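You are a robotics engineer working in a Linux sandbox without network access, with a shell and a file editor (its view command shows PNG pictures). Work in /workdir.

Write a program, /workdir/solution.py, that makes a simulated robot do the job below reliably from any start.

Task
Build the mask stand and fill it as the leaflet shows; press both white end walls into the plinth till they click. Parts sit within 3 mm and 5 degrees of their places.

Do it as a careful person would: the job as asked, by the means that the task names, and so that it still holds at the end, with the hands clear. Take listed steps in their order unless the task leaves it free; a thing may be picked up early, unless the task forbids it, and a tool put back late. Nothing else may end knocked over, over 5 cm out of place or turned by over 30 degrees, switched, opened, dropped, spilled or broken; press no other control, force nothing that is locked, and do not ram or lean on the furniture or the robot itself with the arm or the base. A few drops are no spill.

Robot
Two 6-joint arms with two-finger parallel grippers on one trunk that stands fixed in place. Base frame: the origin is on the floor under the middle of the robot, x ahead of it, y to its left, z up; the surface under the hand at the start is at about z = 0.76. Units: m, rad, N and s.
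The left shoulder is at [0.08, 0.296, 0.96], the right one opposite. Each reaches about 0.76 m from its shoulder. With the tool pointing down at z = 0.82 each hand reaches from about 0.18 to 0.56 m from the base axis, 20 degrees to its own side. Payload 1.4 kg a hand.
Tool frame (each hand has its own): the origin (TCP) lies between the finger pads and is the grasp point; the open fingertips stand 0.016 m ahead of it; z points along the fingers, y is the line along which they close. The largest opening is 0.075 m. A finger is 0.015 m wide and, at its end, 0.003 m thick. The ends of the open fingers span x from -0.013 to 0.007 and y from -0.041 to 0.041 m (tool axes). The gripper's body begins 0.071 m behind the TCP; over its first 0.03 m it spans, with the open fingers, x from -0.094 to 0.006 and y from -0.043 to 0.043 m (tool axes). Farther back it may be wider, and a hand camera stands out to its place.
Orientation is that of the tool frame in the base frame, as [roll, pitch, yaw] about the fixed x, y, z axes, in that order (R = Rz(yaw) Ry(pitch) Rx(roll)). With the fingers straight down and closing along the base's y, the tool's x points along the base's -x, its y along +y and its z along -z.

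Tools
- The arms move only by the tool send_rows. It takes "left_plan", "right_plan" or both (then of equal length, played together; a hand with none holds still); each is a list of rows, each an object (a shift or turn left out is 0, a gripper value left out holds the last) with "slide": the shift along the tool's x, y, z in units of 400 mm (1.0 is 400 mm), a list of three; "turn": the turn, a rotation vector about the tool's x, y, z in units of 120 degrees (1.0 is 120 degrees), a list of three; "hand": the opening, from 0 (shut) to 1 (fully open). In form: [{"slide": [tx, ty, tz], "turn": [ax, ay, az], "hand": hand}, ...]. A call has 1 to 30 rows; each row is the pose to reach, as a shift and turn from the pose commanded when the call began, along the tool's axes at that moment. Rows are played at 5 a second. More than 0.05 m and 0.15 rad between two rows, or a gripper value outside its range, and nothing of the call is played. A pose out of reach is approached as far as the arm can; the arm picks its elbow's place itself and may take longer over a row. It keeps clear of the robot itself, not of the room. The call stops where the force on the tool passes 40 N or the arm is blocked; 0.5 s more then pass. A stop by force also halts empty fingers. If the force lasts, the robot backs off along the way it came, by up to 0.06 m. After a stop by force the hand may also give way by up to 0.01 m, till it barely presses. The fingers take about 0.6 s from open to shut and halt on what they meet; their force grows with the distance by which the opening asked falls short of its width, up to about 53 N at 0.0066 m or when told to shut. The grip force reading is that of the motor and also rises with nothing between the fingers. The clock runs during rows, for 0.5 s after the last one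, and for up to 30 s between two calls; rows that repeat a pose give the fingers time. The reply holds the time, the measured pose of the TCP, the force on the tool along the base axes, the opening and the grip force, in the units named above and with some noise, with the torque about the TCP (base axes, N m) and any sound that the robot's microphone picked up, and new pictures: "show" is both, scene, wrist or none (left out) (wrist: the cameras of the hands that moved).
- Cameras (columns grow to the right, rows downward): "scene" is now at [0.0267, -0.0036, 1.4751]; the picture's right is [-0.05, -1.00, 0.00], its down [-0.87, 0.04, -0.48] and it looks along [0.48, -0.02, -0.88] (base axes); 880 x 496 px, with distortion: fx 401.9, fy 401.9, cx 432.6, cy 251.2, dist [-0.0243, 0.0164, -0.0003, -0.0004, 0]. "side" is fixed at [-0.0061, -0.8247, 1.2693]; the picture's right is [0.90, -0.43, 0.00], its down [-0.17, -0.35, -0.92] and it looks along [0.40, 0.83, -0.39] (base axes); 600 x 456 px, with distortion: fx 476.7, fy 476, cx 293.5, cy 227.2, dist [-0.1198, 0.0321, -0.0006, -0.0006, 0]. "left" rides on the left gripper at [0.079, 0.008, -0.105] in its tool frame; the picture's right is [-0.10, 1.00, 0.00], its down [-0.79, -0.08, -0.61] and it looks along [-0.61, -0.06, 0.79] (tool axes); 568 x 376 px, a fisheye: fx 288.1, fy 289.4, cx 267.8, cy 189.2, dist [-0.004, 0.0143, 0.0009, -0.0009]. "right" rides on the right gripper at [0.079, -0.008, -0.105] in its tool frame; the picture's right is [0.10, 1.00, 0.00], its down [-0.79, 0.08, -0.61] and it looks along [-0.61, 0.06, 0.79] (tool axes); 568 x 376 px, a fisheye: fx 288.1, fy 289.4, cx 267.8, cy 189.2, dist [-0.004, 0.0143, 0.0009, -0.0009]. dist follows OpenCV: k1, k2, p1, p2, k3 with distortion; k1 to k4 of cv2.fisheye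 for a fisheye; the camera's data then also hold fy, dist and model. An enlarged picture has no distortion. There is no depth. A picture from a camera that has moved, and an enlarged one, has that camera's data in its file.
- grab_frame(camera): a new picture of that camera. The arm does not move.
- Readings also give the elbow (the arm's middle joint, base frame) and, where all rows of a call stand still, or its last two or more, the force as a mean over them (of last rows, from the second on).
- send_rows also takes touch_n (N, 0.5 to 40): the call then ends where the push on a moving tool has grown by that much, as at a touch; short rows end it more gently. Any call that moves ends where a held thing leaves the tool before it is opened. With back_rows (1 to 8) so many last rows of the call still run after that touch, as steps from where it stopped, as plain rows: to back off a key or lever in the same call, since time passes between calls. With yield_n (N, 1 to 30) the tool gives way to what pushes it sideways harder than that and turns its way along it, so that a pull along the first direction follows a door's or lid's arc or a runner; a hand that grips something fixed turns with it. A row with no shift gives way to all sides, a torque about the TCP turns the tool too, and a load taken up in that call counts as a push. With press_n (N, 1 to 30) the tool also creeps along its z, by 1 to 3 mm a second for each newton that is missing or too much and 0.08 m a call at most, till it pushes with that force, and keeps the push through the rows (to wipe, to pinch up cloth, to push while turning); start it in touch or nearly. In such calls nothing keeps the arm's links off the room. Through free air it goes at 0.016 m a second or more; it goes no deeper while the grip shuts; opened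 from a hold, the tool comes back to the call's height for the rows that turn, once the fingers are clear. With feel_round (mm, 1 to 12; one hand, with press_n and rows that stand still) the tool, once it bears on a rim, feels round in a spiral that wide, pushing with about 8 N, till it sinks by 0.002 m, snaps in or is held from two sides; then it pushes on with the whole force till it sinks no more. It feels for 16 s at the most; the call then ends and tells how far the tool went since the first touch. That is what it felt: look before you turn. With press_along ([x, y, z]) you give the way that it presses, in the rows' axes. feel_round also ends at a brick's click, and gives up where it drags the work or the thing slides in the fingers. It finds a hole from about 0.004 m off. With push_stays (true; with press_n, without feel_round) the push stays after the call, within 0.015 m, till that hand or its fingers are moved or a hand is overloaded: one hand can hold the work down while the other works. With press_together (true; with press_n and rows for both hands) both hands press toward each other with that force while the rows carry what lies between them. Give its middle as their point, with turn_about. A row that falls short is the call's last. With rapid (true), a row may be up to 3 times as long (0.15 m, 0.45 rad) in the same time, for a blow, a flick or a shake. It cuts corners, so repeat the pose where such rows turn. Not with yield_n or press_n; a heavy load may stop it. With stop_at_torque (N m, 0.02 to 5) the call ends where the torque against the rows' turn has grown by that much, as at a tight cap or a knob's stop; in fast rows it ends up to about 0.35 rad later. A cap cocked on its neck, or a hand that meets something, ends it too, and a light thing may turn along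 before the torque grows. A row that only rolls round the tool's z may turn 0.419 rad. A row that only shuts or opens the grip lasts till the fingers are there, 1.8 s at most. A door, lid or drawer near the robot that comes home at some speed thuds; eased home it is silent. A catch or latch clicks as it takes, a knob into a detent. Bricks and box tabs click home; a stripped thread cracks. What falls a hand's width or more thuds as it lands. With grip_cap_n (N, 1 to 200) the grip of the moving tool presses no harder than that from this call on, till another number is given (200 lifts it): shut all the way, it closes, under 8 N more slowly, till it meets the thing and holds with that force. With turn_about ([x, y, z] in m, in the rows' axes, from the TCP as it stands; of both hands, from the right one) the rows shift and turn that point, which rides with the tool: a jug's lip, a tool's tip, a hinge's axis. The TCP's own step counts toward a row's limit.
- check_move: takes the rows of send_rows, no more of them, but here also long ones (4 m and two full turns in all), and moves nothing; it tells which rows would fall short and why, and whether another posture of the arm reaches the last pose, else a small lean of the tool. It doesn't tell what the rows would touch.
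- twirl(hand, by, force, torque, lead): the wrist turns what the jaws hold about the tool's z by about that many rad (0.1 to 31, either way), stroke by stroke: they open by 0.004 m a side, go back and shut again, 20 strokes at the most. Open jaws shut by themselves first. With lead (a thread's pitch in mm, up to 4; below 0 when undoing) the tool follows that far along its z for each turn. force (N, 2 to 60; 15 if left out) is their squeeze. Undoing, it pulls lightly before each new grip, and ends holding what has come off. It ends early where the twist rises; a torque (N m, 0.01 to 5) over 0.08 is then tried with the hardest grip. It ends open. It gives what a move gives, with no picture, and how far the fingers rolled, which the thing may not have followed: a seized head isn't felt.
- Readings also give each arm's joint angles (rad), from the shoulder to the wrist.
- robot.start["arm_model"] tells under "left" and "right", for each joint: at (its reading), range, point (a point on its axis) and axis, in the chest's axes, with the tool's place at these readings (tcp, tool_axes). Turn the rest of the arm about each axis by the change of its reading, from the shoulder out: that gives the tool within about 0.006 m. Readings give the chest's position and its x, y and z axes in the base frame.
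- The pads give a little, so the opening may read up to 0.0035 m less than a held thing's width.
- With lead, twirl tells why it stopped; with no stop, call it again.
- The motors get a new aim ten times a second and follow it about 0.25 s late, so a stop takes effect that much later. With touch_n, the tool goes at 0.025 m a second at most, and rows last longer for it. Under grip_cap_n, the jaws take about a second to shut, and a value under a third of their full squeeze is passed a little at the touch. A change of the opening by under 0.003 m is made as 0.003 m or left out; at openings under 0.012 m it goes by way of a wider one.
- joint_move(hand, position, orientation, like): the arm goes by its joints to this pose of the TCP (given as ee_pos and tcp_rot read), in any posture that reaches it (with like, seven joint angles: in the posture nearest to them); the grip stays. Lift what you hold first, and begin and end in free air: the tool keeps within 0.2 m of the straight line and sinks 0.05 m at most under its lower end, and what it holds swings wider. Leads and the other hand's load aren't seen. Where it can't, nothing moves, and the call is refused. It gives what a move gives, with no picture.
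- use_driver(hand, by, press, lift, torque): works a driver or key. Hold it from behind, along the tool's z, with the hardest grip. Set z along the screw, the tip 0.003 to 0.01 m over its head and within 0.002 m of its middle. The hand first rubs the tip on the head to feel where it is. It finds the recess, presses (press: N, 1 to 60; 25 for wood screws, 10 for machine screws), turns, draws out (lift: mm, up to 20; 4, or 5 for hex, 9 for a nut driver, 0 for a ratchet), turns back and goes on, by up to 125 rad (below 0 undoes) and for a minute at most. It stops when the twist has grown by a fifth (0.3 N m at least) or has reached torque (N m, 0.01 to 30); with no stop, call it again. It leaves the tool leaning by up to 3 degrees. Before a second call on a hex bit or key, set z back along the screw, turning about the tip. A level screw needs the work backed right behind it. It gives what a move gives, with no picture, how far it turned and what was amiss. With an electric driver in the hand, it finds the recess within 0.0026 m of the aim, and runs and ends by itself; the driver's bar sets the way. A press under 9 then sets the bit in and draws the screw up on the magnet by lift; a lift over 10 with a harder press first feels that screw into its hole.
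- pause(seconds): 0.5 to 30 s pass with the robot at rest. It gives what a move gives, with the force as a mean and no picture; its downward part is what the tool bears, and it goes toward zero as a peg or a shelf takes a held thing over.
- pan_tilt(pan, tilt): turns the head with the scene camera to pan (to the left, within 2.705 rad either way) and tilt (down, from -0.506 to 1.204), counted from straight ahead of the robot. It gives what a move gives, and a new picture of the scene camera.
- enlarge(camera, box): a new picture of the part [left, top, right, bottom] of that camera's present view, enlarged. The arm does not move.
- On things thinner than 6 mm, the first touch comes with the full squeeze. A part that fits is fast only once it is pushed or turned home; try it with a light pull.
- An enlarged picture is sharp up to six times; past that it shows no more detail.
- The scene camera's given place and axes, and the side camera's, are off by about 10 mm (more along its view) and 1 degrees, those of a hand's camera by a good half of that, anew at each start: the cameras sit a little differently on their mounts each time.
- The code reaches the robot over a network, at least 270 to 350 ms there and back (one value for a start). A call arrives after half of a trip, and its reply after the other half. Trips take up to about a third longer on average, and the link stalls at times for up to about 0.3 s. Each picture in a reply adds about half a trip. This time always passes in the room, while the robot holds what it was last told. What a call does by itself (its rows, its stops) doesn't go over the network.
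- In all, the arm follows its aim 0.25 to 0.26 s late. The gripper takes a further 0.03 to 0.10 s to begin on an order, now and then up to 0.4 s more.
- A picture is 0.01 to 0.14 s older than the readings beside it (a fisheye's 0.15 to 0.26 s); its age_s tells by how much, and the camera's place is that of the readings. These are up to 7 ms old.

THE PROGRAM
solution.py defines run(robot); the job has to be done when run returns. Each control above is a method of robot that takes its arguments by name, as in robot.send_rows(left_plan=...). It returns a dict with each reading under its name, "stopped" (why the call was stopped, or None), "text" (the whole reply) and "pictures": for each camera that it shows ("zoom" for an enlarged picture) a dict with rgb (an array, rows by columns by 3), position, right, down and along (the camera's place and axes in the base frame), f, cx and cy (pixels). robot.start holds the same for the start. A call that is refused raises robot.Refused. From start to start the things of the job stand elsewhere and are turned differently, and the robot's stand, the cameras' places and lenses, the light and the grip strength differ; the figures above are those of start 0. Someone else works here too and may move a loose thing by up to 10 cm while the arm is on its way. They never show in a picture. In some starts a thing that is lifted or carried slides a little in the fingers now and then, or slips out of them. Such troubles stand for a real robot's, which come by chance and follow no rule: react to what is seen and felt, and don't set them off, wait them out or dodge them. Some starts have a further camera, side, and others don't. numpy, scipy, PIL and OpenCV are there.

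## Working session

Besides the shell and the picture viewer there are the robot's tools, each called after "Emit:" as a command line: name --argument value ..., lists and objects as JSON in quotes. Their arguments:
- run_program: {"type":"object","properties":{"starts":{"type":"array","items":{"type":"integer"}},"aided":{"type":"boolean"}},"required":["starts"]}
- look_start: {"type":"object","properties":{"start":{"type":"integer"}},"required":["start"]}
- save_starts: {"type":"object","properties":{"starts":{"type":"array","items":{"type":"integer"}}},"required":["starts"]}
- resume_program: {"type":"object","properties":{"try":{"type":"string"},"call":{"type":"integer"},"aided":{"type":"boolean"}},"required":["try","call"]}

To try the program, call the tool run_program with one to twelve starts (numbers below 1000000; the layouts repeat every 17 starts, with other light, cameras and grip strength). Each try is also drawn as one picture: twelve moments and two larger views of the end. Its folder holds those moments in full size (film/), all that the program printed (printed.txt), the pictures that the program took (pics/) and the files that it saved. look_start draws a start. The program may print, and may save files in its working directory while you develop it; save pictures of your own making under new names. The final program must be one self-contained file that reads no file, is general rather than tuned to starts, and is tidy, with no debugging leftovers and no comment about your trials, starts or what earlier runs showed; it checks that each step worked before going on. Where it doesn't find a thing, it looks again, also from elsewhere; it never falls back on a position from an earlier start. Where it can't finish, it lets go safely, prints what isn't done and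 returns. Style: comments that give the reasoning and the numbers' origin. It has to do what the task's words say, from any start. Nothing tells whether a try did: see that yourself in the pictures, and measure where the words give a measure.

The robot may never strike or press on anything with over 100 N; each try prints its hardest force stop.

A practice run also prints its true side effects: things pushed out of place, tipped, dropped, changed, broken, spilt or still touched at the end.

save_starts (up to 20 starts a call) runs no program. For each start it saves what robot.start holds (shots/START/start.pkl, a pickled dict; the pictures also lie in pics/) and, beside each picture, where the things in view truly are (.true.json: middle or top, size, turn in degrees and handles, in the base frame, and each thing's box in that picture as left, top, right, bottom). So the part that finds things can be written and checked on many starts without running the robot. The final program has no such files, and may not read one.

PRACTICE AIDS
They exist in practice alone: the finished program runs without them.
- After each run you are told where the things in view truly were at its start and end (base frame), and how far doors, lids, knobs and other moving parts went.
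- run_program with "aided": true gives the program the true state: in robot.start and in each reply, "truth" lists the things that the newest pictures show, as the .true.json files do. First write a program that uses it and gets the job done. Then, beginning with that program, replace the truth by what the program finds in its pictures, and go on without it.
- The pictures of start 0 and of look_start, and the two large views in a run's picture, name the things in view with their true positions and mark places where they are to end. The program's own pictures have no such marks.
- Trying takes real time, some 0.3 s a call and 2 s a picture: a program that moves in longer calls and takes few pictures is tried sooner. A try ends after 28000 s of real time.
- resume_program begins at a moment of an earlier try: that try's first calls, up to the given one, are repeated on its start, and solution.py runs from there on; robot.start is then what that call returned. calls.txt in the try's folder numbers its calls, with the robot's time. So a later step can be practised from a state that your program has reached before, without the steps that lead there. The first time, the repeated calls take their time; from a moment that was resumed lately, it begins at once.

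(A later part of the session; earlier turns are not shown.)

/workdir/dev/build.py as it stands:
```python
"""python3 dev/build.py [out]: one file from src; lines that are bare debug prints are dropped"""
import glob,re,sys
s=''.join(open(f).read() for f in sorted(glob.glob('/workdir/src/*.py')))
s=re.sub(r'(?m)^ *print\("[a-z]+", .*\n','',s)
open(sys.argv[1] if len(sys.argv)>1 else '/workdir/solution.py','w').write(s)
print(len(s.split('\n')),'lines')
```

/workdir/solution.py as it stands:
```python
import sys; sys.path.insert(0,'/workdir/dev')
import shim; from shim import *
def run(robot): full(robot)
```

Emit:
run_program --starts '[2040,2042,2043,2045,2048,2051,2052,2069,2053,2055,2072,2056]'

```text
start 2040: the program ran to its end; ended at 1315 s after 524 calls; force stops 0; side effects: none; picture: runs/071_start2040/film.png
truly, at the start (base frame, m): green panel middle [0.25, 0.218, 0.794], turned -90.0 degrees; orange panel middle [0.305, 0.217, 0.8], turned -90.0 degrees; blue panel middle [0.36, 0.217, 0.806], turned -90.0 degrees; yellow mask bundle middle [0.453, 0.19, 0.813], turned -103.0 degrees; blue mask bundle middle [0.566, 0.182, 0.776], turned -90.0 degrees; header rail middle [0.511, -0.326, 0.793], turned -16.0 degrees; grooved end wall middle [0.305, -0.21, 0.836], turned -90.0 degrees; grooved end wall middle [0.321, -0.294, 0.836], turned -87.0 degrees; mask stand plinth middle [0.325, -0.03, 0.782], turned -90.0 degrees; grey parts board middle [0.365, -0.02, 0.773], turned -90.0 degrees; wet wipe pack middle [0.284, 0.488, 0.785], turned -40.0 degrees; wet wipe pack middle [0.452, 0.509, 0.836], turned -7.0 degrees; travel wipe sachet middle [0.303, 0.538, 0.815], turned -78.0 degrees; wet wipe pack middle [0.558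, 0.462, 0.785], turned -4.0 degrees; wet wipe pack middle [0.364, 0.559, 0.785], turned -37.0 degrees; wet wipe pack middle [0.542, 0.565, 0.876], turned -88.0 degrees
truly, at the end (base frame, m): green panel middle [0.277, -0.03, 0.816], turned -90.0 degrees; orange panel middle [0.325, -0.03, 0.822], turned -90.0 degrees; blue panel middle [0.371, -0.03, 0.828], turned -90.0 degrees; yellow mask bundle middle [0.301, -0.031, 0.835], turned -90.0 degrees; blue mask bundle middle [0.348, -0.03, 0.839], turned -90.0 degrees; header rail middle [0.325, -0.03, 0.911], turned 90.0 degrees; grooved end wall middle [0.325, 0.068, 0.844], turned -90.0 degrees; grooved end wall middle [0.325, -0.128, 0.844], turned -90.0 degrees; wet wipe pack middle [0.452, 0.509, 0.836], turned -7.0 degrees; travel wipe sachet middle [0.303, 0.538, 0.815], turned -78.0 degrees; wet wipe pack middle [0.284, 0.488, 0.785], turned -40.0 degrees; wet wipe pack middle [0.364, 0.559, 0.785], turned -37.0 degrees; wet wipe pack middle [0.542, 0.565, 0.876], turned -88.0 degrees; wet wipe pack middle [0.447, 0.648, 0.834], turned -165.0 degrees; kitchen scale tare button middle [0.504, -0.555, 0.779], slid to -0.0 (shut 0.0, open 0.002); wet wipe pack middle [0.414, 0.656, 0.785], turned -33.0 degrees
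truly, parts that move: kitchen scale tare button slides from 0 (shut) to 2 (open) mm: -0 at the start, -0 to -0 on the way, -0 at the end
# end t=1314 real=1731 calls=524

start 2042: the program ran to its end; ended at 1440 s after 583 calls; force stops 0; side effects: none; picture: runs/071_start2042/film.png
truly, at the start (base frame, m): green panel middle [0.35, 0.267, 0.794], turned -90.0 degrees; orange panel middle [0.405, 0.267, 0.8], turned -90.0 degrees; blue panel middle [0.46, 0.267, 0.806], turned -90.0 degrees; yellow mask bundle middle [0.617, 0.044, 0.813], turned 60.0 degrees; blue mask bundle middle [0.603, 0.323, 0.817], turned -112.0 degrees; header rail middle [0.509, -0.284, 0.793], turned -179.0 degrees; grooved end wall middle [0.405, -0.16, 0.836], turned -90.0 degrees; grooved end wall middle [0.405, -0.245, 0.836], turned -90.0 degrees; wet wipe pack middle [0.384, 0.538, 0.785], turned -40.0 degrees; mask stand plinth middle [0.425, 0.02, 0.782], turned -90.0 degrees; travel wipe sachet middle [0.403, 0.588, 0.815], turned -78.0 degrees; grey parts board middle [0.465, 0.03, 0.773], turned -90.0 degrees; kitchen scale tare button middle [0.604, -0.505, 0.779], slid to -0.0 (shut 0.0, open 0.002); wet wipe pack middle [0.552, 0.559, 0.836], turned -7.0 degrees; wet wipe pack middle [0.464, 0.609, 0.785], turned -37.0 degrees; packing card middle [0.55, -0.66, 0.76], turned -86.0 degrees
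truly, at the end (base frame, m): green panel middle [0.372, 0.02, 0.816], turned -90.0 degrees; orange panel middle [0.419, 0.02, 0.822], turned -90.0 degrees; blue panel middle [0.467, 0.02, 0.828], turned -90.0 degrees; yellow mask bundle middle [0.397, 0.02, 0.835], turned 90.0 degrees; blue mask bundle middle [0.443, 0.02, 0.839], turned 91.0 degrees; header rail middle [0.419, 0.02, 0.911], turned -90.0 degrees; grooved end wall middle [0.419, 0.118, 0.844], turned -90.0 degrees; grooved end wall middle [0.42, -0.078, 0.844], turned -90.0 degrees; travel wipe sachet middle [0.403, 0.588, 0.815], turned -78.0 degrees; wet wipe pack middle [0.384, 0.538, 0.785], turned -40.0 degrees; wet wipe pack middle [0.552, 0.559, 0.836], turned -7.0 degrees; wet wipe pack middle [0.464, 0.609, 0.785], turned -37.0 degrees; wet wipe pack middle [0.642, 0.615, 0.876], turned -87.0 degrees; wet wipe pack middle [0.547, 0.698, 0.834], turned -165.0 degrees; travel wipe sachet middle [0.333, 0.716, 0.766], turned -126.0 degrees; kitchen scale tare button middle [0.604, -0.505, 0.779], slid to -0.0 (shut 0.0, open 0.002)
truly, parts that move: kitchen scale tare button slides from 0 (shut) to 2 (open) mm: -0 at the start, -0 to -0 on the way, -0 at the end
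# end t=1440 real=1837 calls=583

start 2043: the program ran to its end; ended at 1419 s after 592 calls; force stops 0; side effects: none; picture: runs/071_start2043/film.png
truly, at the start (base frame, m): green panel middle [0.3, 0.267, 0.794], turned -90.0 degrees; orange panel middle [0.355, 0.267, 0.8], turned -90.0 degrees; blue panel middle [0.41, 0.267, 0.806], turned -90.0 degrees; yellow mask bundle middle [0.495, 0.056, 0.813], turned 75.0 degrees; blue mask bundle middle [0.558, 0.324, 0.817], turned -98.0 degrees; header rail middle [0.606, -0.063, 0.766], turned 85.0 degrees; grooved end wall middle [0.355, -0.16, 0.836], turned -90.0 degrees; grooved end wall middle [0.355, -0.245, 0.836], turned -90.0 degrees; mask stand plinth middle [0.375, 0.02, 0.782], turned -90.0 degrees; kitchen scale tare button middle [0.554, -0.505, 0.779], slid to -0.0 (shut 0.0, open 0.002); grey parts board middle [0.415, 0.03, 0.773], turned -90.0 degrees; wet wipe pack middle [0.334, 0.538, 0.785], turned -40.0 degrees; kitchen scale middle [0.64, -0.45, 0.769], turned -90.0 degrees; travel wipe sachet middle [0.353, 0.588, 0.815], turned -78.0 degrees; packing card middle [0.5, -0.66, 0.76], turned -86.0 degrees; wet wipe pack middle [0.502, 0.559, 0.836], turned -7.0 degrees
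truly, at the end (base frame, m): green panel middle [0.326, 0.019, 0.816], turned -90.0 degrees; orange panel middle [0.373, 0.019, 0.822], turned -91.0 degrees; blue panel middle [0.419, 0.018, 0.828], turned -91.0 degrees; yellow mask bundle middle [0.348, 0.019, 0.835], turned 89.0 degrees; blue mask bundle middle [0.397, 0.019, 0.839], turned 90.0 degrees; header rail middle [0.372, 0.019, 0.911], turned 89.0 degrees; grooved end wall middle [0.374, 0.117, 0.844], turned -90.0 degrees; grooved end wall middle [0.372, -0.079, 0.844], turned -91.0 degrees; travel wipe sachet middle [0.353, 0.588, 0.815], turned -78.0 degrees; wet wipe pack middle [0.334, 0.538, 0.785], turned -40.0 degrees; wet wipe pack middle [0.502, 0.559, 0.836], turned -7.0 degrees; wet wipe pack middle [0.414, 0.609, 0.785], turned -37.0 degrees; kitchen scale tare button middle [0.554, -0.505, 0.779], slid to -0.0 (shut 0.0, open 0.002); wet wipe pack middle [0.592, 0.615, 0.876], turned -87.0 degrees; wet wipe pack middle [0.497, 0.698, 0.834], turned -165.0 degrees; packing card middle [0.5, -0.66, 0.76], turned -86.0 degrees
truly, parts that move: kitchen scale tare button slides from 0 (shut) to 2 (open) mm: -0 at the start, -0 to -0 on the way, -0 at the end
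# end t=1418 real=1843 calls=592

start 2045: the program ran to its end; ended at 1562 s after 626 calls; force stops 0; side effects: none; picture: runs/071_start2045/film.png
truly, at the start (base frame, m): green panel middle [0.3, 0.217, 0.794], turned -90.0 degrees; orange panel middle [0.355, 0.217, 0.8], turned -90.0 degrees; blue panel middle [0.41, 0.217, 0.806], turned -90.0 degrees; yellow mask bundle middle [0.473, 0.215, 0.813], turned -90.0 degrees; blue mask bundle middle [0.62, 0.171, 0.782], turned -102.0 degrees; header rail middle [0.52, -0.23, 0.793], turned -90.0 degrees; grooved end wall middle [0.355, -0.21, 0.836], turned -90.0 degrees; grooved end wall middle [0.355, -0.295, 0.836], turned -90.0 degrees; mask stand plinth middle [0.375, -0.03, 0.782], turned -90.0 degrees; grey parts board middle [0.415, -0.02, 0.773], turned -90.0 degrees; wet wipe pack middle [0.334, 0.488, 0.785], turned -40.0 degrees; travel wipe sachet middle [0.353, 0.538, 0.815], turned -78.0 degrees; wet wipe pack middle [0.502, 0.509, 0.836], turned -7.0 degrees
truly, at the end (base frame, m): green panel middle [0.327, -0.029, 0.816], turned -90.0 degrees; orange panel middle [0.375, -0.03, 0.822], turned -90.0 degrees; blue panel middle [0.421, -0.03, 0.828], turned -90.0 degrees; yellow mask bundle middle [0.351, -0.031, 0.835], turned -91.0 degrees; blue mask bundle middle [0.397, -0.031, 0.839], turned 90.0 degrees; header rail middle [0.374, -0.03, 0.911], turned -90.0 degrees; grooved end wall middle [0.374, 0.068, 0.844], turned -90.0 degrees; grooved end wall middle [0.374, -0.128, 0.844], turned -90.0 degrees; travel wipe sachet middle [0.353, 0.538, 0.815], turned -78.0 degrees; wet wipe pack middle [0.502, 0.509, 0.836], turned -7.0 degrees; wet wipe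 pack middle [0.334, 0.488, 0.785], turned -40.0 degrees; wet wipe pack middle [0.414, 0.559, 0.785], turned -37.0 degrees; wet wipe pack middle [0.592, 0.565, 0.876], turned -88.0 degrees; wet wipe pack middle [0.497, 0.648, 0.834], turned -165.0 degrees; kitchen scale tare button middle [0.554, -0.555, 0.779], slid to -0.0 (shut 0.0, open 0.002); wet wipe pack middle [0.464, 0.656, 0.785], turned -33.0 degrees
truly, parts that move: kitchen scale tare button slides from 0 (shut) to 2 (open) mm: -0 at the start, -0 to -0 on the way, -0 at the end
# end t=1562 real=1953 calls=626

start 2048: the program ran to its end; ended at 1548 s after 617 calls; force stops 0; side effects: none; picture: runs/071_start2048/film.png
truly, at the start (base frame, m): green panel middle [0.35, 0.167, 0.794], turned -90.0 degrees; orange panel middle [0.405, 0.167, 0.8], turned -90.0 degrees; blue panel middle [0.46, 0.167, 0.806], turned -90.0 degrees; yellow mask bundle middle [0.54, 0.211, 0.813], turned -91.0 degrees; blue mask bundle middle [0.609, 0.068, 0.817], turned -106.0 degrees; header rail middle [0.653, -0.268, 0.766], turned 87.0 degrees; grooved end wall middle [0.405, -0.26, 0.836], turned -90.0 degrees; grooved end wall middle [0.405, -0.345, 0.836], turned -90.0 degrees; mask stand plinth middle [0.425, -0.08, 0.782], turned -90.0 degrees; grey parts board middle [0.465, -0.07, 0.773], turned -90.0 degrees; wet wipe pack middle [0.384, 0.438, 0.785], turned -40.0 degrees; travel wipe sachet middle [0.403, 0.488, 0.815], turned -78.0 degrees; wet wipe pack middle [0.552, 0.459, 0.836], turned -7.0 degrees; wet wipe pack middle [0.464, 0.509, 0.785], turned -37.0 degrees
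truly, at the end (base frame, m): green panel middle [0.378, -0.081, 0.816], turned -90.0 degrees; orange panel middle [0.424, -0.081, 0.822], turned -90.0 degrees; blue panel middle [0.471, -0.08, 0.828], turned -90.0 degrees; yellow mask bundle middle [0.401, -0.08, 0.835], turned -89.0 degrees; blue mask bundle middle [0.448, -0.082, 0.839], turned -89.0 degrees; header rail middle [0.425, -0.08, 0.911], turned 90.0 degrees; grooved end wall middle [0.424, 0.018, 0.844], turned -90.0 degrees; grooved end wall middle [0.425, -0.178, 0.844], turned -90.0 degrees; travel wipe sachet middle [0.403, 0.488, 0.815], turned -78.0 degrees; wet wipe pack middle [0.384, 0.438, 0.785], turned -40.0 degrees; wet wipe pack middle [0.464, 0.509, 0.785], turned -37.0 degrees; travel wipe sachet middle [0.333, 0.616, 0.766], turned -126.0 degrees; wet wipe pack middle [0.552, 0.459, 0.836], turned -7.0 degrees; travel wipe sachet middle [0.353, 0.647, 0.778], turned -114.0 degrees; wet wipe pack middle [0.547, 0.598, 0.834], turned -165.0 degrees; wet wipe pack middle [0.514, 0.606, 0.785], turned -33.0 degrees
truly, parts that move: kitchen scale tare button slides from 0 (shut) to 2 (open) mm: -0 at the start, -0 to -0 on the way, -0 at the end
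# end t=1548 real=1916 calls=617

start 2051: the program ran to its end; ended at 1894 s after 734 calls; force stops 0; side effects: none; picture: runs/071_start2051/film.png
truly, at the start (base frame, m): green panel middle [0.4, 0.168, 0.794], turned -90.0 degrees; orange panel middle [0.455, 0.168, 0.8], turned -90.0 degrees; blue panel middle [0.51, 0.168, 0.806], turned -90.0 degrees; yellow mask bundle middle [0.576, 0.219, 0.813], turned 97.0 degrees; blue mask bundle middle [0.637, 0.165, 0.817], turned -90.0 degrees; header rail middle [0.698, -0.184, 0.773], turned 106.0 degrees; grooved end wall middle [0.455, -0.26, 0.836], turned -90.0 degrees; grooved end wall middle [0.455, -0.345, 0.836], turned -90.0 degrees; travel wipe sachet middle [0.453, 0.488, 0.815], turned -78.0 degrees; wet wipe pack middle [0.434, 0.438, 0.785], turned -40.0 degrees; travel wipe sachet middle [0.383, 0.616, 0.766], turned -126.0 degrees; travel wipe sachet middle [0.403, 0.647, 0.778], turned -114.0 degrees; wet wipe pack middle [0.514, 0.509, 0.785], turned -37.0 degrees; wet wipe pack middle [0.602, 0.459, 0.836], turned -7.0 degrees; wet wipe pack middle [0.564, 0.606, 0.785], turned -33.0 degrees; wet wipe pack middle [0.597, 0.598, 0.834], turned -165.0 degrees
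truly, at the end (base frame, m): green panel middle [0.426, -0.08, 0.816], turned -90.0 degrees; orange panel middle [0.474, -0.08, 0.822], turned -90.0 degrees; blue panel middle [0.52, -0.079, 0.828], turned -90.0 degrees; yellow mask bundle middle [0.45, -0.08, 0.835], turned 91.0 degrees; blue mask bundle middle [0.496, -0.08, 0.839], turned -90.0 degrees; header rail middle [0.474, -0.08, 0.911], turned 90.0 degrees; grooved end wall middle [0.473, 0.018, 0.844], turned -90.0 degrees; grooved end wall middle [0.474, -0.178, 0.844], turned -90.0 degrees; travel wipe sachet middle [0.453, 0.488, 0.815], turned -78.0 degrees; wet wipe pack middle [0.434, 0.438, 0.785], turned -40.0 degrees; wet wipe pack middle [0.514, 0.509, 0.785], turned -37.0 degrees; travel wipe sachet middle [0.383, 0.616, 0.766], turned -126.0 degrees; travel wipe sachet middle [0.403, 0.647, 0.778], turned -114.0 degrees; wet wipe pack middle [0.602, 0.459, 0.836], turned -7.0 degrees; wet wipe pack middle [0.597, 0.598, 0.834], turned -165.0 degrees; wet wipe pack middle [0.564, 0.606, 0.785], turned -33.0 degrees
truly, parts that move: kitchen scale tare button slides from 0 (shut) to 2 (open) mm: -0 at the start, -0 to -0 on the way, -0 at the end
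# end t=1894 real=2408 calls=734

start 2052: the program ran to its end; ended at 2489 s after 936 calls; force stops 0; side effects: none; picture: runs/071_start2052/film.png
truly, at the start (base frame, m): green panel middle [0.3, 0.217, 0.794], turned -90.0 degrees; orange panel middle [0.355, 0.217, 0.8], turned -90.0 degrees; blue panel middle [0.41, 0.217, 0.806], turned -90.0 degrees; yellow mask bundle middle [0.612, 0.021, 0.784], turned -91.0 degrees; blue mask bundle middle [0.499, 0.218, 0.817], turned -111.0 degrees; header rail middle [0.607, -0.221, 0.766], turned 85.0 degrees; grooved end wall middle [0.355, -0.21, 0.836], turned -90.0 degrees; grooved end wall middle [0.355, -0.295, 0.836], turned -90.0 degrees; mask stand plinth middle [0.375, -0.03, 0.782], turned -90.0 degrees; grey parts board middle [0.415, -0.02, 0.773], turned -90.0 degrees; kitchen scale tare button middle [0.554, -0.555, 0.779], slid to -0.0 (shut 0.0, open 0.002); wet wipe pack middle [0.334, 0.488, 0.785], turned -40.0 degrees; travel wipe sachet middle [0.353, 0.538, 0.815], turned -78.0 degrees; kitchen scale middle [0.64, -0.5, 0.769], turned -90.0 degrees; wet wipe pack middle [0.502, 0.509, 0.836], turned -7.0 degrees; packing card middle [0.5, -0.71, 0.76], turned -86.0 degrees
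truly, at the end (base frame, m): green panel middle [0.322, -0.031, 0.816], turned -89.0 degrees; orange panel middle [0.37, -0.031, 0.822], turned -89.0 degrees; blue panel middle [0.417, -0.03, 0.828], turned -89.0 degrees; yellow mask bundle middle [0.346, -0.031, 0.835], turned -90.0 degrees; blue mask bundle middle [0.394, -0.031, 0.839], turned 90.0 degrees; header rail middle [0.369, -0.03, 0.911], turned 91.0 degrees; grooved end wall middle [0.369, 0.067, 0.844], turned -89.0 degrees; grooved end wall middle [0.371, -0.129, 0.844], turned -89.0 degrees; travel wipe sachet middle [0.353, 0.538, 0.815], turned -78.0 degrees; wet wipe pack middle [0.334, 0.488, 0.785], turned -40.0 degrees; wet wipe pack middle [0.502, 0.509, 0.836], turned -7.0 degrees; wet wipe pack middle [0.414, 0.559, 0.785], turned -37.0 degrees; wet wipe pack middle [0.592, 0.565, 0.876], turned -88.0 degrees; wet wipe pack middle [0.497, 0.648, 0.834], turned -165.0 degrees; travel wipe sachet middle [0.283, 0.666, 0.766], turned -126.0 degrees; wet wipe pack middle [0.464, 0.656, 0.785], turned -33.0 degrees
truly, parts that move: kitchen scale tare button slides from 0 (shut) to 2 (open) mm: -0 at the start, -0 to -0 on the way, -0 at the end
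# end t=2489 real=2725 calls=936

start 2069: the program ran to its end; ended at 1461 s after 589 calls; force stops 0; side effects: none; picture: runs/071_start2069/film.png
truly, at the start (base frame, m): green panel middle [0.3, 0.217, 0.794], turned -90.0 degrees; orange panel middle [0.355, 0.217, 0.8], turned -90.0 degrees; blue panel middle [0.41, 0.217, 0.806], turned -90.0 degrees; yellow mask bundle middle [0.612, 0.021, 0.784], turned -91.0 degrees; blue mask bundle middle [0.499, 0.218, 0.817], turned -111.0 degrees; header rail middle [0.607, -0.221, 0.766], turned 85.0 degrees; grooved end wall middle [0.355, -0.21, 0.836], turned -90.0 degrees; grooved end wall middle [0.355, -0.295, 0.836], turned -90.0 degrees; mask stand plinth middle [0.375, -0.03, 0.782], turned -90.0 degrees; grey parts board middle [0.415, -0.02, 0.773], turned -90.0 degrees; kitchen scale tare button middle [0.554, -0.555, 0.779], slid to -0.0 (shut 0.0, open 0.002); wet wipe pack middle [0.334, 0.488, 0.785], turned -40.0 degrees; kitchen scale middle [0.64, -0.5, 0.769], turned -90.0 degrees; packing card middle [0.5, -0.71, 0.76], turned -86.0 degrees; travel wipe sachet middle [0.353, 0.538, 0.815], turned -78.0 degrees; wet wipe pack middle [0.502, 0.509, 0.836], turned -7.0 degrees
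truly, at the end (base frame, m): green panel middle [0.328, -0.03, 0.816], turned -90.0 degrees; orange panel middle [0.374, -0.03, 0.822], turned -90.0 degrees; blue panel middle [0.422, -0.03, 0.828], turned -90.0 degrees; yellow mask bundle middle [0.351, -0.03, 0.835], turned -90.0 degrees; blue mask bundle middle [0.398, -0.03, 0.839], turned 90.0 degrees; header rail middle [0.375, -0.03, 0.911], turned 90.0 degrees; grooved end wall middle [0.375, 0.068, 0.844], turned -90.0 degrees; grooved end wall middle [0.374, -0.128, 0.844], turned -91.0 degrees; travel wipe sachet middle [0.353, 0.538, 0.815], turned -78.0 degrees; wet wipe pack middle [0.334, 0.488, 0.785], turned -40.0 degrees; wet wipe pack middle [0.502, 0.509, 0.836], turned -7.0 degrees; wet wipe pack middle [0.414, 0.559, 0.785], turned -37.0 degrees; wet wipe pack middle [0.592, 0.565, 0.876], turned -88.0 degrees; wet wipe pack middle [0.497, 0.648, 0.834], turned -165.0 degrees; kitchen scale tare button middle [0.554, -0.555, 0.779], slid to -0.0 (shut 0.0, open 0.002); wet wipe pack middle [0.464, 0.656, 0.785], turned -33.0 degrees
truly, parts that move: kitchen scale tare button slides from 0 (shut) to 2 (open) mm: -0 at the start, -0 to -0 on the way, -0 at the end
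# end t=1461 real=1872 calls=589

start 2053: the program ran to its end; ended at 1478 s after 592 calls; force stops 0; side effects: none; picture: runs/071_start2053/film.png
truly, at the start (base frame, m): green panel middle [0.25, 0.267, 0.794], turned -90.0 degrees; orange panel middle [0.305, 0.267, 0.8], turned -90.0 degrees; blue panel middle [0.36, 0.267, 0.806], turned -90.0 degrees; yellow mask bundle middle [0.447, 0.244, 0.813], turned 69.0 degrees; blue mask bundle middle [0.57, 0.271, 0.79], turned 87.0 degrees; header rail middle [0.413, -0.248, 0.793], turned 92.0 degrees; grooved end wall middle [0.305, -0.16, 0.836], turned -90.0 degrees; grooved end wall middle [0.305, -0.245, 0.836], turned -90.0 degrees; mask stand plinth middle [0.325, 0.02, 0.782], turned -90.0 degrees; grey parts board middle [0.365, 0.03, 0.773], turned -90.0 degrees; wet wipe pack middle [0.284, 0.538, 0.785], turned -40.0 degrees; wet wipe pack middle [0.452, 0.559, 0.836], turned -7.0 degrees; travel wipe sachet middle [0.303, 0.588, 0.815], turned -78.0 degrees; wet wipe pack middle [0.364, 0.609, 0.785], turned -37.0 degrees; wet wipe pack middle [0.558, 0.512, 0.785], turned -4.0 degrees; wet wipe pack middle [0.542, 0.615, 0.876], turned -88.0 degrees
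truly, at the end (base frame, m): green panel middle [0.278, 0.019, 0.816], turned -90.0 degrees; orange panel middle [0.325, 0.02, 0.822], turned -90.0 degrees; blue panel middle [0.372, 0.02, 0.828], turned -90.0 degrees; yellow mask bundle middle [0.302, 0.021, 0.835], turned -90.0 degrees; blue mask bundle middle [0.347, 0.02, 0.839], turned 90.0 degrees; header rail middle [0.325, 0.021, 0.911], turned 90.0 degrees; grooved end wall middle [0.325, 0.118, 0.844], turned -90.0 degrees; grooved end wall middle [0.324, -0.078, 0.844], turned -90.0 degrees; wet wipe pack middle [0.452, 0.559, 0.836], turned -7.0 degrees; travel wipe sachet middle [0.303, 0.588, 0.815], turned -78.0 degrees; wet wipe pack middle [0.284, 0.538, 0.785], turned -40.0 degrees; wet wipe pack middle [0.364, 0.609, 0.785], turned -37.0 degrees; wet wipe pack middle [0.542, 0.615, 0.876], turned -88.0 degrees; kitchen scale tare button middle [0.504, -0.505, 0.779], slid to -0.0 (shut 0.0, open 0.002); wet wipe pack middle [0.447, 0.698, 0.834], turned -165.0 degrees; wet wipe pack middle [0.558, 0.512, 0.785], turned -4.0 degrees
truly, parts that move: kitchen scale tare button slides from 0 (shut) to 2 (open) mm: -0 at the start, -0 to -0 on the way, -0 at the end
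# end t=1478 real=1888 calls=592

start 2055: the program ran to its end; ended at 1956 s after 780 calls; force stops 0; side effects: none; picture: runs/071_start2055/film.png
truly, at the start (base frame, m): green panel middle [0.4, 0.317, 0.794], turned -90.0 degrees; orange panel middle [0.455, 0.317, 0.8], turned -90.0 degrees; blue panel middle [0.51, 0.317, 0.806], turned -90.0 degrees; yellow mask bundle middle [0.708, 0.13, 0.789], turned -90.0 degrees; blue mask bundle middle [0.654, 0.405, 0.817], turned -85.0 degrees; header rail middle [0.535, -0.258, 0.793], turned -14.0 degrees; grooved end wall middle [0.455, -0.11, 0.836], turned -90.0 degrees; grooved end wall middle [0.455, -0.195, 0.836], turned -90.0 degrees; mask stand plinth middle [0.475, 0.07, 0.782], turned -90.0 degrees; grey parts board middle [0.515, 0.08, 0.773], turned -90.0 degrees; wet wipe pack middle [0.434, 0.588, 0.785], turned -40.0 degrees; travel wipe sachet middle [0.453, 0.638, 0.815], turned -78.0 degrees; wet wipe pack middle [0.602, 0.609, 0.836], turned -7.0 degrees; wet wipe pack middle [0.514, 0.659, 0.785], turned -37.0 degrees
truly, at the end (base frame, m): green panel middle [0.427, 0.07, 0.816], turned -90.0 degrees; orange panel middle [0.474, 0.07, 0.822], turned -90.0 degrees; blue panel middle [0.521, 0.07, 0.828], turned -90.0 degrees; yellow mask bundle middle [0.451, 0.071, 0.835], turned -91.0 degrees; blue mask bundle middle [0.498, 0.069, 0.839], turned 91.0 degrees; header rail middle [0.475, 0.07, 0.911], turned 90.0 degrees; grooved end wall middle [0.475, 0.168, 0.844], turned -90.0 degrees; grooved end wall middle [0.474, -0.028, 0.844], turned -90.0 degrees; wet wipe pack middle [0.434, 0.588, 0.785], turned -40.0 degrees; travel wipe sachet middle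 [0.453, 0.638, 0.815], turned -78.0 degrees; wet wipe pack middle [0.602, 0.609, 0.836], turned -7.0 degrees; wet wipe pack middle [0.514, 0.659, 0.785], turned -37.0 degrees; kitchen scale tare button middle [0.654, -0.455, 0.779], slid to -0.0 (shut 0.0, open 0.002); packing card middle [0.6, -0.61, 0.76], turned -86.0 degrees; travel wipe sachet middle [0.383, 0.766, 0.766], turned -126.0 degrees; travel wipe sachet middle [0.403, 0.797, 0.778], turned -114.0 degrees
truly, parts that move: kitchen scale tare button slides from 0 (shut) to 2 (open) mm: -0 at the start, -0 to -0 on the way, -0 at the end
# end t=1955 real=2489 calls=780

start 2072: the program ran to its end; ended at 1680 s after 679 calls; force stops 0; side effects: none; picture: runs/071_start2072/film.png
truly, at the start (base frame, m): green panel middle [0.4, 0.317, 0.794], turned -90.0 degrees; orange panel middle [0.455, 0.317, 0.8], turned -90.0 degrees; blue panel middle [0.51, 0.317, 0.806], turned -90.0 degrees; yellow mask bundle middle [0.708, 0.13, 0.789], turned -90.0 degrees; blue mask bundle middle [0.654, 0.405, 0.817], turned -85.0 degrees; header rail middle [0.535, -0.258, 0.793], turned -14.0 degrees; grooved end wall middle [0.455, -0.11, 0.836], turned -90.0 degrees; grooved end wall middle [0.455, -0.195, 0.836], turned -90.0 degrees; mask stand plinth middle [0.475, 0.07, 0.782], turned -90.0 degrees; grey parts board middle [0.515, 0.08, 0.773], turned -90.0 degrees; wet wipe pack middle [0.434, 0.588, 0.785], turned -40.0 degrees; kitchen scale tare button middle [0.654, -0.455, 0.779], slid to -0.0 (shut 0.0, open 0.002); travel wipe sachet middle [0.453, 0.638, 0.815], turned -78.0 degrees; packing card middle [0.6, -0.61, 0.76], turned -86.0 degrees
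truly, at the end (base frame, m): green panel middle [0.426, 0.069, 0.816], turned -90.0 degrees; orange panel middle [0.473, 0.069, 0.822], turned -90.0 degrees; blue panel middle [0.521, 0.07, 0.828], turned -90.0 degrees; yellow mask bundle middle [0.449, 0.069, 0.835], turned -90.0 degrees; blue mask bundle middle [0.497, 0.069, 0.839], turned 90.0 degrees; header rail middle [0.473, 0.07, 0.911], turned 90.0 degrees; grooved end wall middle [0.473, 0.167, 0.844], turned -90.0 degrees; grooved end wall middle [0.473, -0.029, 0.844], turned -90.0 degrees; wet wipe pack middle [0.434, 0.588, 0.785], turned -40.0 degrees; travel wipe sachet middle [0.453, 0.638, 0.815], turned -78.0 degrees; wet wipe pack middle [0.602, 0.609, 0.836], turned -7.0 degrees; wet wipe pack middle [0.514, 0.659, 0.785], turned -37.0 degrees; packing card middle [0.6, -0.61, 0.76], turned -86.0 degrees; kitchen scale tare button middle [0.654, -0.455, 0.779], slid to -0.0 (shut 0.0, open 0.002); travel wipe sachet middle [0.383, 0.766, 0.766], turned -126.0 degrees; travel wipe sachet middle [0.403, 0.797, 0.778], turned -114.0 degrees
truly, parts that move: kitchen scale tare button slides from 0 (shut) to 2 (open) mm: -0 at the start, -0 to -0 on the way, -0 at the end
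# end t=1680 real=2199 calls=679

start 2056: the program ran to its end; ended at 1525 s after 630 calls; force stops 0; side effects: none; picture: runs/071_start2056/film.png
truly, at the start (base frame, m): green panel middle [0.25, 0.317, 0.794], turned -90.0 degrees; orange panel middle [0.305, 0.317, 0.8], turned -90.0 degrees; blue panel middle [0.36, 0.318, 0.806], turned -90.0 degrees; yellow mask bundle middle [0.423, 0.315, 0.813], turned -90.0 degrees; blue mask bundle middle [0.589, 0.372, 0.782], turned -114.0 degrees; header rail middle [0.562, -0.151, 0.766], turned 82.0 degrees; grooved end wall middle [0.305, -0.11, 0.836], turned -90.0 degrees; grooved end wall middle [0.305, -0.195, 0.836], turned -90.0 degrees; kitchen scale tare button middle [0.504, -0.455, 0.779], slid to -0.0 (shut 0.0, open 0.002); kitchen scale middle [0.59, -0.4, 0.769], turned -90.0 degrees; packing card middle [0.45, -0.61, 0.76], turned -86.0 degrees; wet wipe pack middle [0.284, 0.588, 0.785], turned -40.0 degrees; wet wipe pack middle [0.452, 0.609, 0.836], turned -7.0 degrees; travel wipe sachet middle [0.303, 0.638, 0.815], turned -78.0 degrees; mask stand plinth middle [0.325, 0.07, 0.782], turned -90.0 degrees; grey parts board middle [0.365, 0.08, 0.773], turned -90.0 degrees
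truly, at the end (base frame, m): green panel middle [0.278, 0.07, 0.816], turned -90.0 degrees; orange panel middle [0.325, 0.07, 0.822], turned -90.0 degrees; blue panel middle [0.371, 0.07, 0.828], turned -90.0 degrees; yellow mask bundle middle [0.301, 0.07, 0.835], turned 90.0 degrees; blue mask bundle middle [0.349, 0.071, 0.839], turned 90.0 degrees; header rail middle [0.325, 0.071, 0.911], turned 90.0 degrees; grooved end wall middle [0.324, 0.168, 0.844], turned -90.0 degrees; grooved end wall middle [0.325, -0.028, 0.844], turned -90.0 degrees; wet wipe pack middle [0.452, 0.609, 0.836], turned -7.0 degrees; travel wipe sachet middle [0.303, 0.638, 0.815], turned -78.0 degrees; wet wipe pack middle [0.284, 0.588, 0.785], turned -40.0 degrees; kitchen scale tare button middle [0.504, -0.455, 0.779], slid to -0.0 (shut 0.0, open 0.002); wet wipe pack middle [0.364, 0.659, 0.785], turned -37.0 degrees; wet wipe pack middle [0.542, 0.665, 0.876], turned -87.0 degrees; packing card middle [0.45, -0.61, 0.76], turned -86.0 degrees; wet wipe pack middle [0.558, 0.562, 0.785], turned -4.0 degrees
truly, parts that move: kitchen scale tare button slides from 0 (shut) to 2 (open) mm: -0 at the start, -0 to -0 on the way, -0 at the end
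# end t=1525 real=1949 calls=630
```

```bash
cd /workdir; python3 dev/build.py; cp -r src src_bak_071; for r in runs/071_*; do echo "$r: $(grep '^trouble' $r/log.txt | sed 's/trouble //; s/the //g' | cut -c1-50 | sort | uniq -c | awk '{$1=$1};1' | tr '\n' ';') thud=$(grep -c thud $r/log.txt)"; done; W=1500 dev/ev.sh 071_start2052
```

```text
2899 lines
runs/071_start2040:  thud=0
runs/071_start2042: 1 left arm was stopped: stopped in row 10 (left hand; thud=1
runs/071_start2043: 1 yellow bundle does not sit in its place; thud=0
runs/071_start2045: 2 left arm can't reach that far; thud=0
runs/071_start2048: 1 fingers don't get down beside header rail;1 header rail is not where it was; thud=0
runs/071_start2051:  thud=0
runs/071_start2052: 1 left arm can't reach that far;1 yellow bundle does not stand up;1 yellow bundle is not where it was; thud=0
runs/071_start2053:  thud=0
runs/071_start2055: 1 header rail has sprung a wall's catch;2 left arm can't reach that far; thud=0
runs/071_start2056: 1 green panel has sprung a wall's catch; thud=0
runs/071_start2069:  thud=0
runs/071_start2072:  thud=0
--- 071_start2052

 79 [left wall] <l r0.21 sl0>SLIP 
 137 [left wall] <l r0.01 sl0>SLIP 
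 222 [left wall] 
 231 [left wall] plan1.0 skid 0.25 6 d-7 . . . . . . i-6 s6 S(-0.1 0.3 1.6) 
 366 [right wall] plan0.8 skid -0.19 3 d-8 . . i-7 s3 S(0.0 0.0 1.3) snap PlL20 snap PrR19 
 542 [blue panel] plan1.4 d-11 i-9 s79 s59 s29 s2 S(0.8 0.0 0.8) 
 671 [orange panel] plan1.3 d-8 i-10 s74 s45 s16 s4 pop s3 snap S(0.8 -0.0 0.2) 
 796 [green panel] plan1.3 pop d-6 i-10 s83 s54 s21 s0 S(-0.6 -0.0 0.3) PlL31 snap PrR17 
 996 [yellow bundle] plan5.5 trouble the yellow bundle is not where it was 
 1025 [yellow bundle] plan2.3 d-12 i-13 s70 s42 s14 s3 S(3.1 -0.5 -0.0) S(0.6 -0.4 0.0) S(0.5 0.2 -0.0) 
 1190 [yellow bundle] <l r0.09 sl0>SLIP 
 1235 [yellow bundle] <l r0.09 sl0>end sh21(9,11) sh-4(12,13) sh-3(12,15) sh-1(11,14) 
 1300 [yellow bundle] <l r0.01 sl0>SLIP 
 1362 [yellow bundle] <l r0.01 sl0>SLIP 
 1424 [yellow bundle] <l r0.01 sl0>SLIP 
 1490 [yellow bundle] <l r-0.01 sl0>end 
 1540 [yellow bundle] trouble the yellow bundle does not stand up 
 1559 [yellow bundle] <l r0.01 sl0>SLIP 
 1630 [yellow bundle] <l r0.01 sl0>SLIP 
 1718 [yellow bundle] <l r0.01 sl0>SLIP 
 1810 [yellow bundle] <l r0.00 sl0>end 
 1859 [yellow bundle] <l r0.01 sl0>SLIP 
 1923 [yellow bundle] trouble the left arm cant reach that far 
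 1958 [yellow bundle] <l r0.01 sl0>end sh19(10,11) sh-1(12,12) 
 2024 [yellow bundle] plan5.9 handover d-3 i-7 s30 s-0 S(-0.3 0.3 0.1) S(-0.3 0.5 0.1) 
 2222 [header rail] plan4.9 handover pop d-10 i-9 S(-0.2 0.6 0.8) PlL31 snap PrR21 # end t=2489 real=2725 calls=936
```

```bash
cd /workdir; grep -n "^stroker\|^lying\|^start\|^end\|^short\|^==\|^sized\|trouble" runs/071_start2052/log.txt | awk -F: '{ $1=""; print }' | uniq | grep -v "^ lying" | cut -c1-120 | sed -n '1,22p;30,120p'; grep "^stroker\|^end" runs/071_start{2040,2069,2045,2053,2055,2072,2056}/log.txt | cut -c15-110
```

```text
 == t=79 ['left wall']
 stroker left 2.5 [ 0.37 -0.56 -0.74] [ 0.3   0.83 -0.47] slope 0
 stroker left 2.4 [ 0.37 -0.56 -0.74] [ 0.3   0.83 -0.47] slope 0
 start [ 1.51 -0.88 -1.53] [ 0.98 -0.01  0.21]
 stroker left 2.4 [ 0.37 -0.56 -0.74] [ 0.3   0.83 -0.47] slope 0
 start [-1.36 -0.05  0.35] [ 0.98 -0.01  0.21]
 startz [ 0.82 -0.84  5.34] 0.7347554372354441
 startz [ 1.82 -0.83  4.73] 0.7457982815742212
 startz [ 4.45 -2.63  3.2 ] 0.7564075695373972
 end [-24.52  10.04 -39.33]
 == t=137 ['left wall']
 stroker left 6.9 [ 0.37 -0.56 -0.74] [ 0.3   0.83 -0.47] slope 0
 stroker left 7.0 [ 0.37 -0.56 -0.74] [ 0.3   0.83 -0.47] slope 0
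 start [-0.28 -0.56  0.59] [1.   0.01 0.01]
 startz [ 3.61 -5.46 11.43] 0.7141204408137016
 startz [ 3.18 -4.04  8.64] 0.7024377750229841
 startz [ 5.3  -5.34  4.71] 0.7147940358929172
 end [-26.09  10.83 -43.04]
 == t=222 ['left wall']
 == t=231 ['left wall']
 == t=366 ['right wall']
 == t=542 ['blue panel']
 stroker left 6.0 [ 0.41 -0.58 -0.7 ] [ 0.33  0.81 -0.48] slope 0
 start [ 3.74 -0.82  2.21] [1.   0.01 0.09]
 stroker left 5.9 [ 0.41 -0.58 -0.7 ] [ 0.33  0.81 -0.48] slope 0
 start [ 0.44 -0.23 -3.87] [1.   0.01 0.09]
 startz [ 0.16  0.08 -3.57] 0.7136512907270838
 end [-23.04   9.3  -37.64]
 == t=1235 ['yellow bundle']
 stroker left 4.1 [ 0.37 -0.56 -0.74] [ 0.3   0.83 -0.47] slope 0
 stroker left 6.0 [ 0.41 -0.58 -0.7 ] [ 0.33  0.81 -0.48] slope 0
 start [ 0.96 -1.06 -1.21] [1.   0.01 0.09]
 startz [ 0.08 -0.38 -5.61] 0.7024338507234906
 end [ 6.57 -0.17  0.7 ]
 sized 478 0.73
 short 21.0 [  8.63 115.7   -3.64  11.41 -34.27  -4.09] [-5.52 17.67 90.9 ]
 sized 316 0.77
 short -4.2 [ 11.56 115.44  -0.02  13.35 -34.55   0.93] [ 2.34 17.96 93.85]
 sized 322 0.80
 short -3.2 [ 11.7  115.96   0.85  15.4  -34.     1.01] [ 1.06 19.15 92.19]
 sized 322 0.80
 short -1.3 [ 11.22 115.65  -0.88  13.93 -34.32  -0.69] [ 2.51 19.03 93.14]
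 == t=1300 ['yellow bundle']
 stroker left 7.9 [ 0.39 -0.59 -0.71] [ 0.31  0.81 -0.5 ] slope 0
 stroker left 7.5 [ 0.39 -0.59 -0.71] [ 0.31  0.81 -0.5 ] slope 0
 start [-2.37  0.44 -9.84] [1.   0.02 0.01]
 stroker left 7.5 [ 0.39 -0.59 -0.71] [ 0.31  0.81 -0.5 ] slope 0
 start [ 1.37 -0.12  0.6 ] [1.   0.02 0.01]
 startz [ 6.82 -2.93 13.96] 0.7444618470246757
 startz [ 1.78 -1.4   4.33] 0.7622327238739183
 startz [ 4.27 -1.97  3.6 ] 0.7603092434170605
 end [-23.28  10.21 -36.86]
 == t=1362 ['yellow bundle']
 stroker left 6.4 [ 0.37 -0.56 -0.74] [ 0.3   0.83 -0.47] slope 0
 stroker left 6.0 [ 0.37 -0.56 -0.74] [ 0.3   0.83 -0.47] slope 0
 start [2.06 0.52 4.85] [1.   0.01 0.01]
 stroker left 6.0 [ 0.37 -0.56 -0.74] [ 0.3   0.83 -0.47] slope 0
 start [ 1.71 -1.57  3.21] [1.   0.01 0.01]
 stroker left 6.0 [ 0.37 -0.56 -0.74] [ 0.3   0.83 -0.47] slope 0
 start [-3.88 -0.47 -8.69] [1.   0.01 0.01]
 startz [ 5.64 -2.19 11.36] 0.7069141702772332
 startz [ 0.98  0.08 -1.38] 0.7436670849303241
 end [-24.83  10.98 -38.94]
 == t=1424 ['yellow bundle']
 stroker left 6.4 [ 0.37 -0.56 -0.74] [ 0.31  0.83 -0.47] slope 0
 stroker left 6.0 [ 0.37 -0.56 -0.74] [ 0.31  0.83 -0.47] slope 0
 start [-0.88 -1.55 -0.34] [1.   0.01 0.01]
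 stroker left 5.9 [ 0.37 -0.56 -0.74] [ 0.31  0.83 -0.47] slope 0
 start [2.47 2.31 6.63] [1.   0.01 0.01]
 stroker left 5.9 [ 0.37 -0.56 -0.74] [ 0.31  0.83 -0.47] slope 0
 start [ 0.78 -1.03  1.84] [1.   0.01 0.01]
 startz [ 2.59 -0.84  7.3 ] 0.7350380914408849
 startz [ 2.6  -1.5   2.79] 0.7452615309367331
 startz [ 1.42 -1.17 -2.2 ] 0.7498618856769419
 end [-23.4   10.78 -38.11]
 == t=1490 ['yellow bundle']
 stroker left 1.1 [ 0.44 -0.23 -0.87] [ 0.24  0.96 -0.13] slope 0
 stroker left 1.1 [ 0.44 -0.23 -0.87] [ 0.24  0.96 -0.13] slope 0
 start [-6.24  3.97  4.49] [ 1.   -0.01 -0.06]
 stroker left 1.0 [ 0.47 -0.24 -0.85] [ 0.25  0.96 -0.14] slope 0
 start [-0.55 -0.21 -0.  ] [ 1.   -0.01 -0.06]
 startz [ 0.46 -0.17  1.62] 1.4886724439115486
 end [ 0.47 -2.31  3.88]
 == t=1540 ['yellow bundle']
 trouble the yellow bundle does not stand up
 == t=1559 ['yellow bundle']
 stroker left 7.9 [ 0.39 -0.59 -0.71] [ 0.31  0.81 -0.5 ] slope 0
 stroker left 7.9 [ 0.39 -0.59 -0.71] [ 0.31  0.81 -0.5 ] slope 0
 start [ 0.86 -0.8   2.98] [1.   0.01 0.01]
 startz [ 0.94 -1.26  4.34] 0.6493980983480034
 startz [ 1.84 -1.55  3.92] 0.6601524293192547
 startz [ 4.75 -3.41  2.78] 0.6649094363901971
 end [-26.45  10.51 -40.19]
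 == t=1630 ['yellow bundle']
 stroker left 5.9 [ 0.36 -0.56 -0.74] [ 0.31  0.83 -0.47] slope 0
 stroker left 6.0 [ 0.36 -0.56 -0.74] [ 0.31  0.83 -0.47] slope 0
 start [-1.78  0.44 -7.18] [1.   0.01 0.01]
 stroker left 5.9 [ 0.36 -0.56 -0.74] [ 0.31  0.83 -0.47] slope 0
 start [0.3  0.94 2.38] [1.   0.01 0.01]
 startz [ 2.62 -0.05  6.46] 0.7393093217453138
 startz [ 4.43 -1.2   2.34] 0.7394992380449874
 startz [ 1.72 -0.18 -3.53] 0.7512887126409161
 end [-23.14  10.05 -38.12]
 == t=1718 ['yellow bundle']
 stroker left 5.8 [ 0.36 -0.56 -0.74] [ 0.31  0.83 -0.47] slope 0
 stroker left 6.0 [ 0.36 -0.56 -0.74] [ 0.31  0.83 -0.47] slope 0
 start [ 1.45 -1.08  2.81] [1.   0.01 0.01]
 stroker left 5.9 [ 0.36 -0.56 -0.74] [ 0.31  0.83 -0.47] slope 0
 start [ 1.05  3.07 -3.55] [1.   0.01 0.01]
 stroker left 5.9 [ 0.36 -0.56 -0.74] [ 0.31  0.83 -0.47] slope 0
 start [-0.15 -1.1   2.11] [1.   0.01 0.01]
 startz [ 2.34 -1.78  3.48] 0.7626083542854957
 startz [ 0.84 -1.08  2.  ] 0.7510851052468056
2040/log.txt:stroker left 2.0 [ 0.21 -0.35 -0.91] [ 0.03  0.94 -0.35] slope 0
2040/log.txt:stroker left 2.0 [ 0.21 -0.35 -0.91] [ 0.03  0.94 -0.35] slope 0
2040/log.txt:end [ 4.48  0.65 -2.61]
2069/log.txt:stroker left 2.5 [ 0.35 -0.57 -0.74] [ 0.33  0.82 -0.47] slope 0
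2069/log.txt:stroker left 2.3 [ 0.35 -0.57 -0.74] [ 0.33  0.82 -0.47] slope 0
2069/log.txt:stroker left 2.3 [ 0.35 -0.57 -0.74] [ 0.33  0.82 -0.47] slope 0
2069/log.txt:stroker left 2.3 [ 0.35 -0.57 -0.74] [ 0.33  0.82 -0.47] slope 0
2069/log.txt:end [ 3.95  2.69 -2.12]
2045/log.txt:stroker left 0.9 [ 0.58 -0.12 -0.81] [-0.01  0.99 -0.15] slope 0
2045/log.txt:stroker left 0.9 [ 0.58 -0.12 -0.81] [-0.01  0.99 -0.15] slope 0
2045/log.txt:stroker left 0.9 [ 0.58 -0.12 -0.81] [-0.01  0.99 -0.15] slope 0
2045/log.txt:end [-0.24 -1.3  -3.27]
2045/log.txt:stroker left 5.1 [ 0.38 -0.13 -0.91] [ 0.33  0.95 -0.  ] slope 0
2045/log.txt:stroker left 5.9 [ 0.42 -0.14 -0.9 ] [0.33 0.95 0.01] slope 0
2045/log.txt:end [-23.77   3.09 -31.05]
2045/log.txt:stroker left 3.5 [ 0.35  0.06 -0.93] [-0.06 -0.99 -0.09] slope 0
2045/log.txt:stroker left 3.8 [ 0.35  0.06 -0.93] [-0.06 -0.99 -0.09] slope 0
2045/log.txt:stroker left 3.5 [ 0.36 -0.03 -0.93] [-0.08 -1.   -0.  ] slope 0
2045/log.txt:stroker left 3.6 [ 0.36 -0.03 -0.93] [-0.08 -1.   -0.  ] slope 0
2045/log.txt:stroker left 3.7 [ 0.36 -0.03 -0.93] [-0.08 -1.   -0.  ] slope 0
2045/log.txt:stroker left 3.5 [ 0.36 -0.03 -0.93] [-0.08 -1.   -0.  ] slope 0
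2045/log.txt:stroker left 3.6 [ 0.36 -0.03 -0.93] [-0.08 -1.   -0.  ] slope 0
2045/log.txt:end [ 1.04  0.25 -4.01]
2053/log.txt:stroker left 1.0 [ 0.4   0.08 -0.91] [-0.29 -0.94 -0.2 ] slope 0
2053/log.txt:stroker left 1.0 [ 0.4   0.08 -0.91] [-0.29 -0.94 -0.2 ] slope 0
2053/log.txt:stroker left 1.0 [ 0.4   0.08 -0.91] [-0.29 -0.94 -0.2 ] slope 0
2053/log.txt:end [ 3.17 -1.49 -0.56]
2055/log.txt:stroker left 4.5 [ 0.71 -0.03 -0.71] [-0.04 -1.   -0.  ] slope 0
2055/log.txt:stroker left 4.2 [ 0.71 -0.03 -0.71] [-0.04 -1.   -0.  ] slope 0
2055/log.txt:stroker left 4.1 [ 0.71 -0.03 -0.71] [-0.04 -1.   -0.  ] slope 0
2055/log.txt:end [ 0.88  0.1  -3.48]
2055/log.txt:stroker left 4.4 [ 0.6  -0.38 -0.71] [ 0.36  0.91 -0.18] slope 0
2055/log.txt:stroker left 4.1 [ 0.6  -0.38 -0.71] [ 0.36  0.91 -0.18] slope 0
2055/log.txt:stroker left 3.9 [ 0.67 -0.03 -0.74] [-0.04 -1.   -0.  ] slope 0
2055/log.txt:stroker left 4.5 [ 0.69 -0.03 -0.72] [-0.04 -1.    0.01] slope 0
2055/log.txt:stroker left 4.5 [ 0.69 -0.03 -0.72] [-0.04 -1.    0.01] slope 0
2055/log.txt:stroker left 5.1 [ 0.72 -0.04 -0.7 ] [-0.04 -1.    0.02] slope 0
2055/log.txt:end [ 1.02  0.74 -3.6 ]
2055/log.txt:stroker left 14.8 [ 0.74 -0.03 -0.67] [-0.04 -1.   -0.  ] slope 0
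2055/log.txt:stroker left 13.8 [ 0.74 -0.03 -0.67] [-0.04 -1.   -0.  ] slope 0
2055/log.txt:end [ -3.49   3.05 -10.88]
2072/log.txt:stroker left 4.3 [ 0.64 -0.38 -0.67] [ 0.35  0.92 -0.19] slope 0
2072/log.txt:stroker left 4.1 [ 0.64 -0.38 -0.67] [ 0.35  0.92 -0.19] slope 0
2072/log.txt:stroker left 4.1 [ 0.64 -0.38 -0.67] [ 0.35  0.92 -0.19] slope 0
2072/log.txt:end [ 1.03 -0.24 -3.46]
2056/log.txt:stroker left 1.0 [ 0.26 -0.02 -0.97] [-0.32 -0.94 -0.07] slope 0
2056/log.txt:stroker left 1.0 [ 0.26 -0.02 -0.97] [-0.32 -0.94 -0.07] slope 0
2056/log.txt:stroker left 1.0 [ 0.26 -0.02 -0.97] [-0.32 -0.94 -0.07] slope 0
2056/log.txt:end [-0.09 -0.25  5.39]
2056/log.txt:stroker left 2.5 [ 0.32  0.44 -0.84] [-0.03 -0.88 -0.47] slope 0
2056/log.txt:stroker left 2.4 [ 0.32  0.44 -0.84] [-0.03 -0.88 -0.47] slope 0
2056/log.txt:stroker left 2.5 [ 0.32  0.44 -0.84] [-0.03 -0.88 -0.47] slope 0
2056/log.txt:end [ 2.92  1.53 -2.  ]
```

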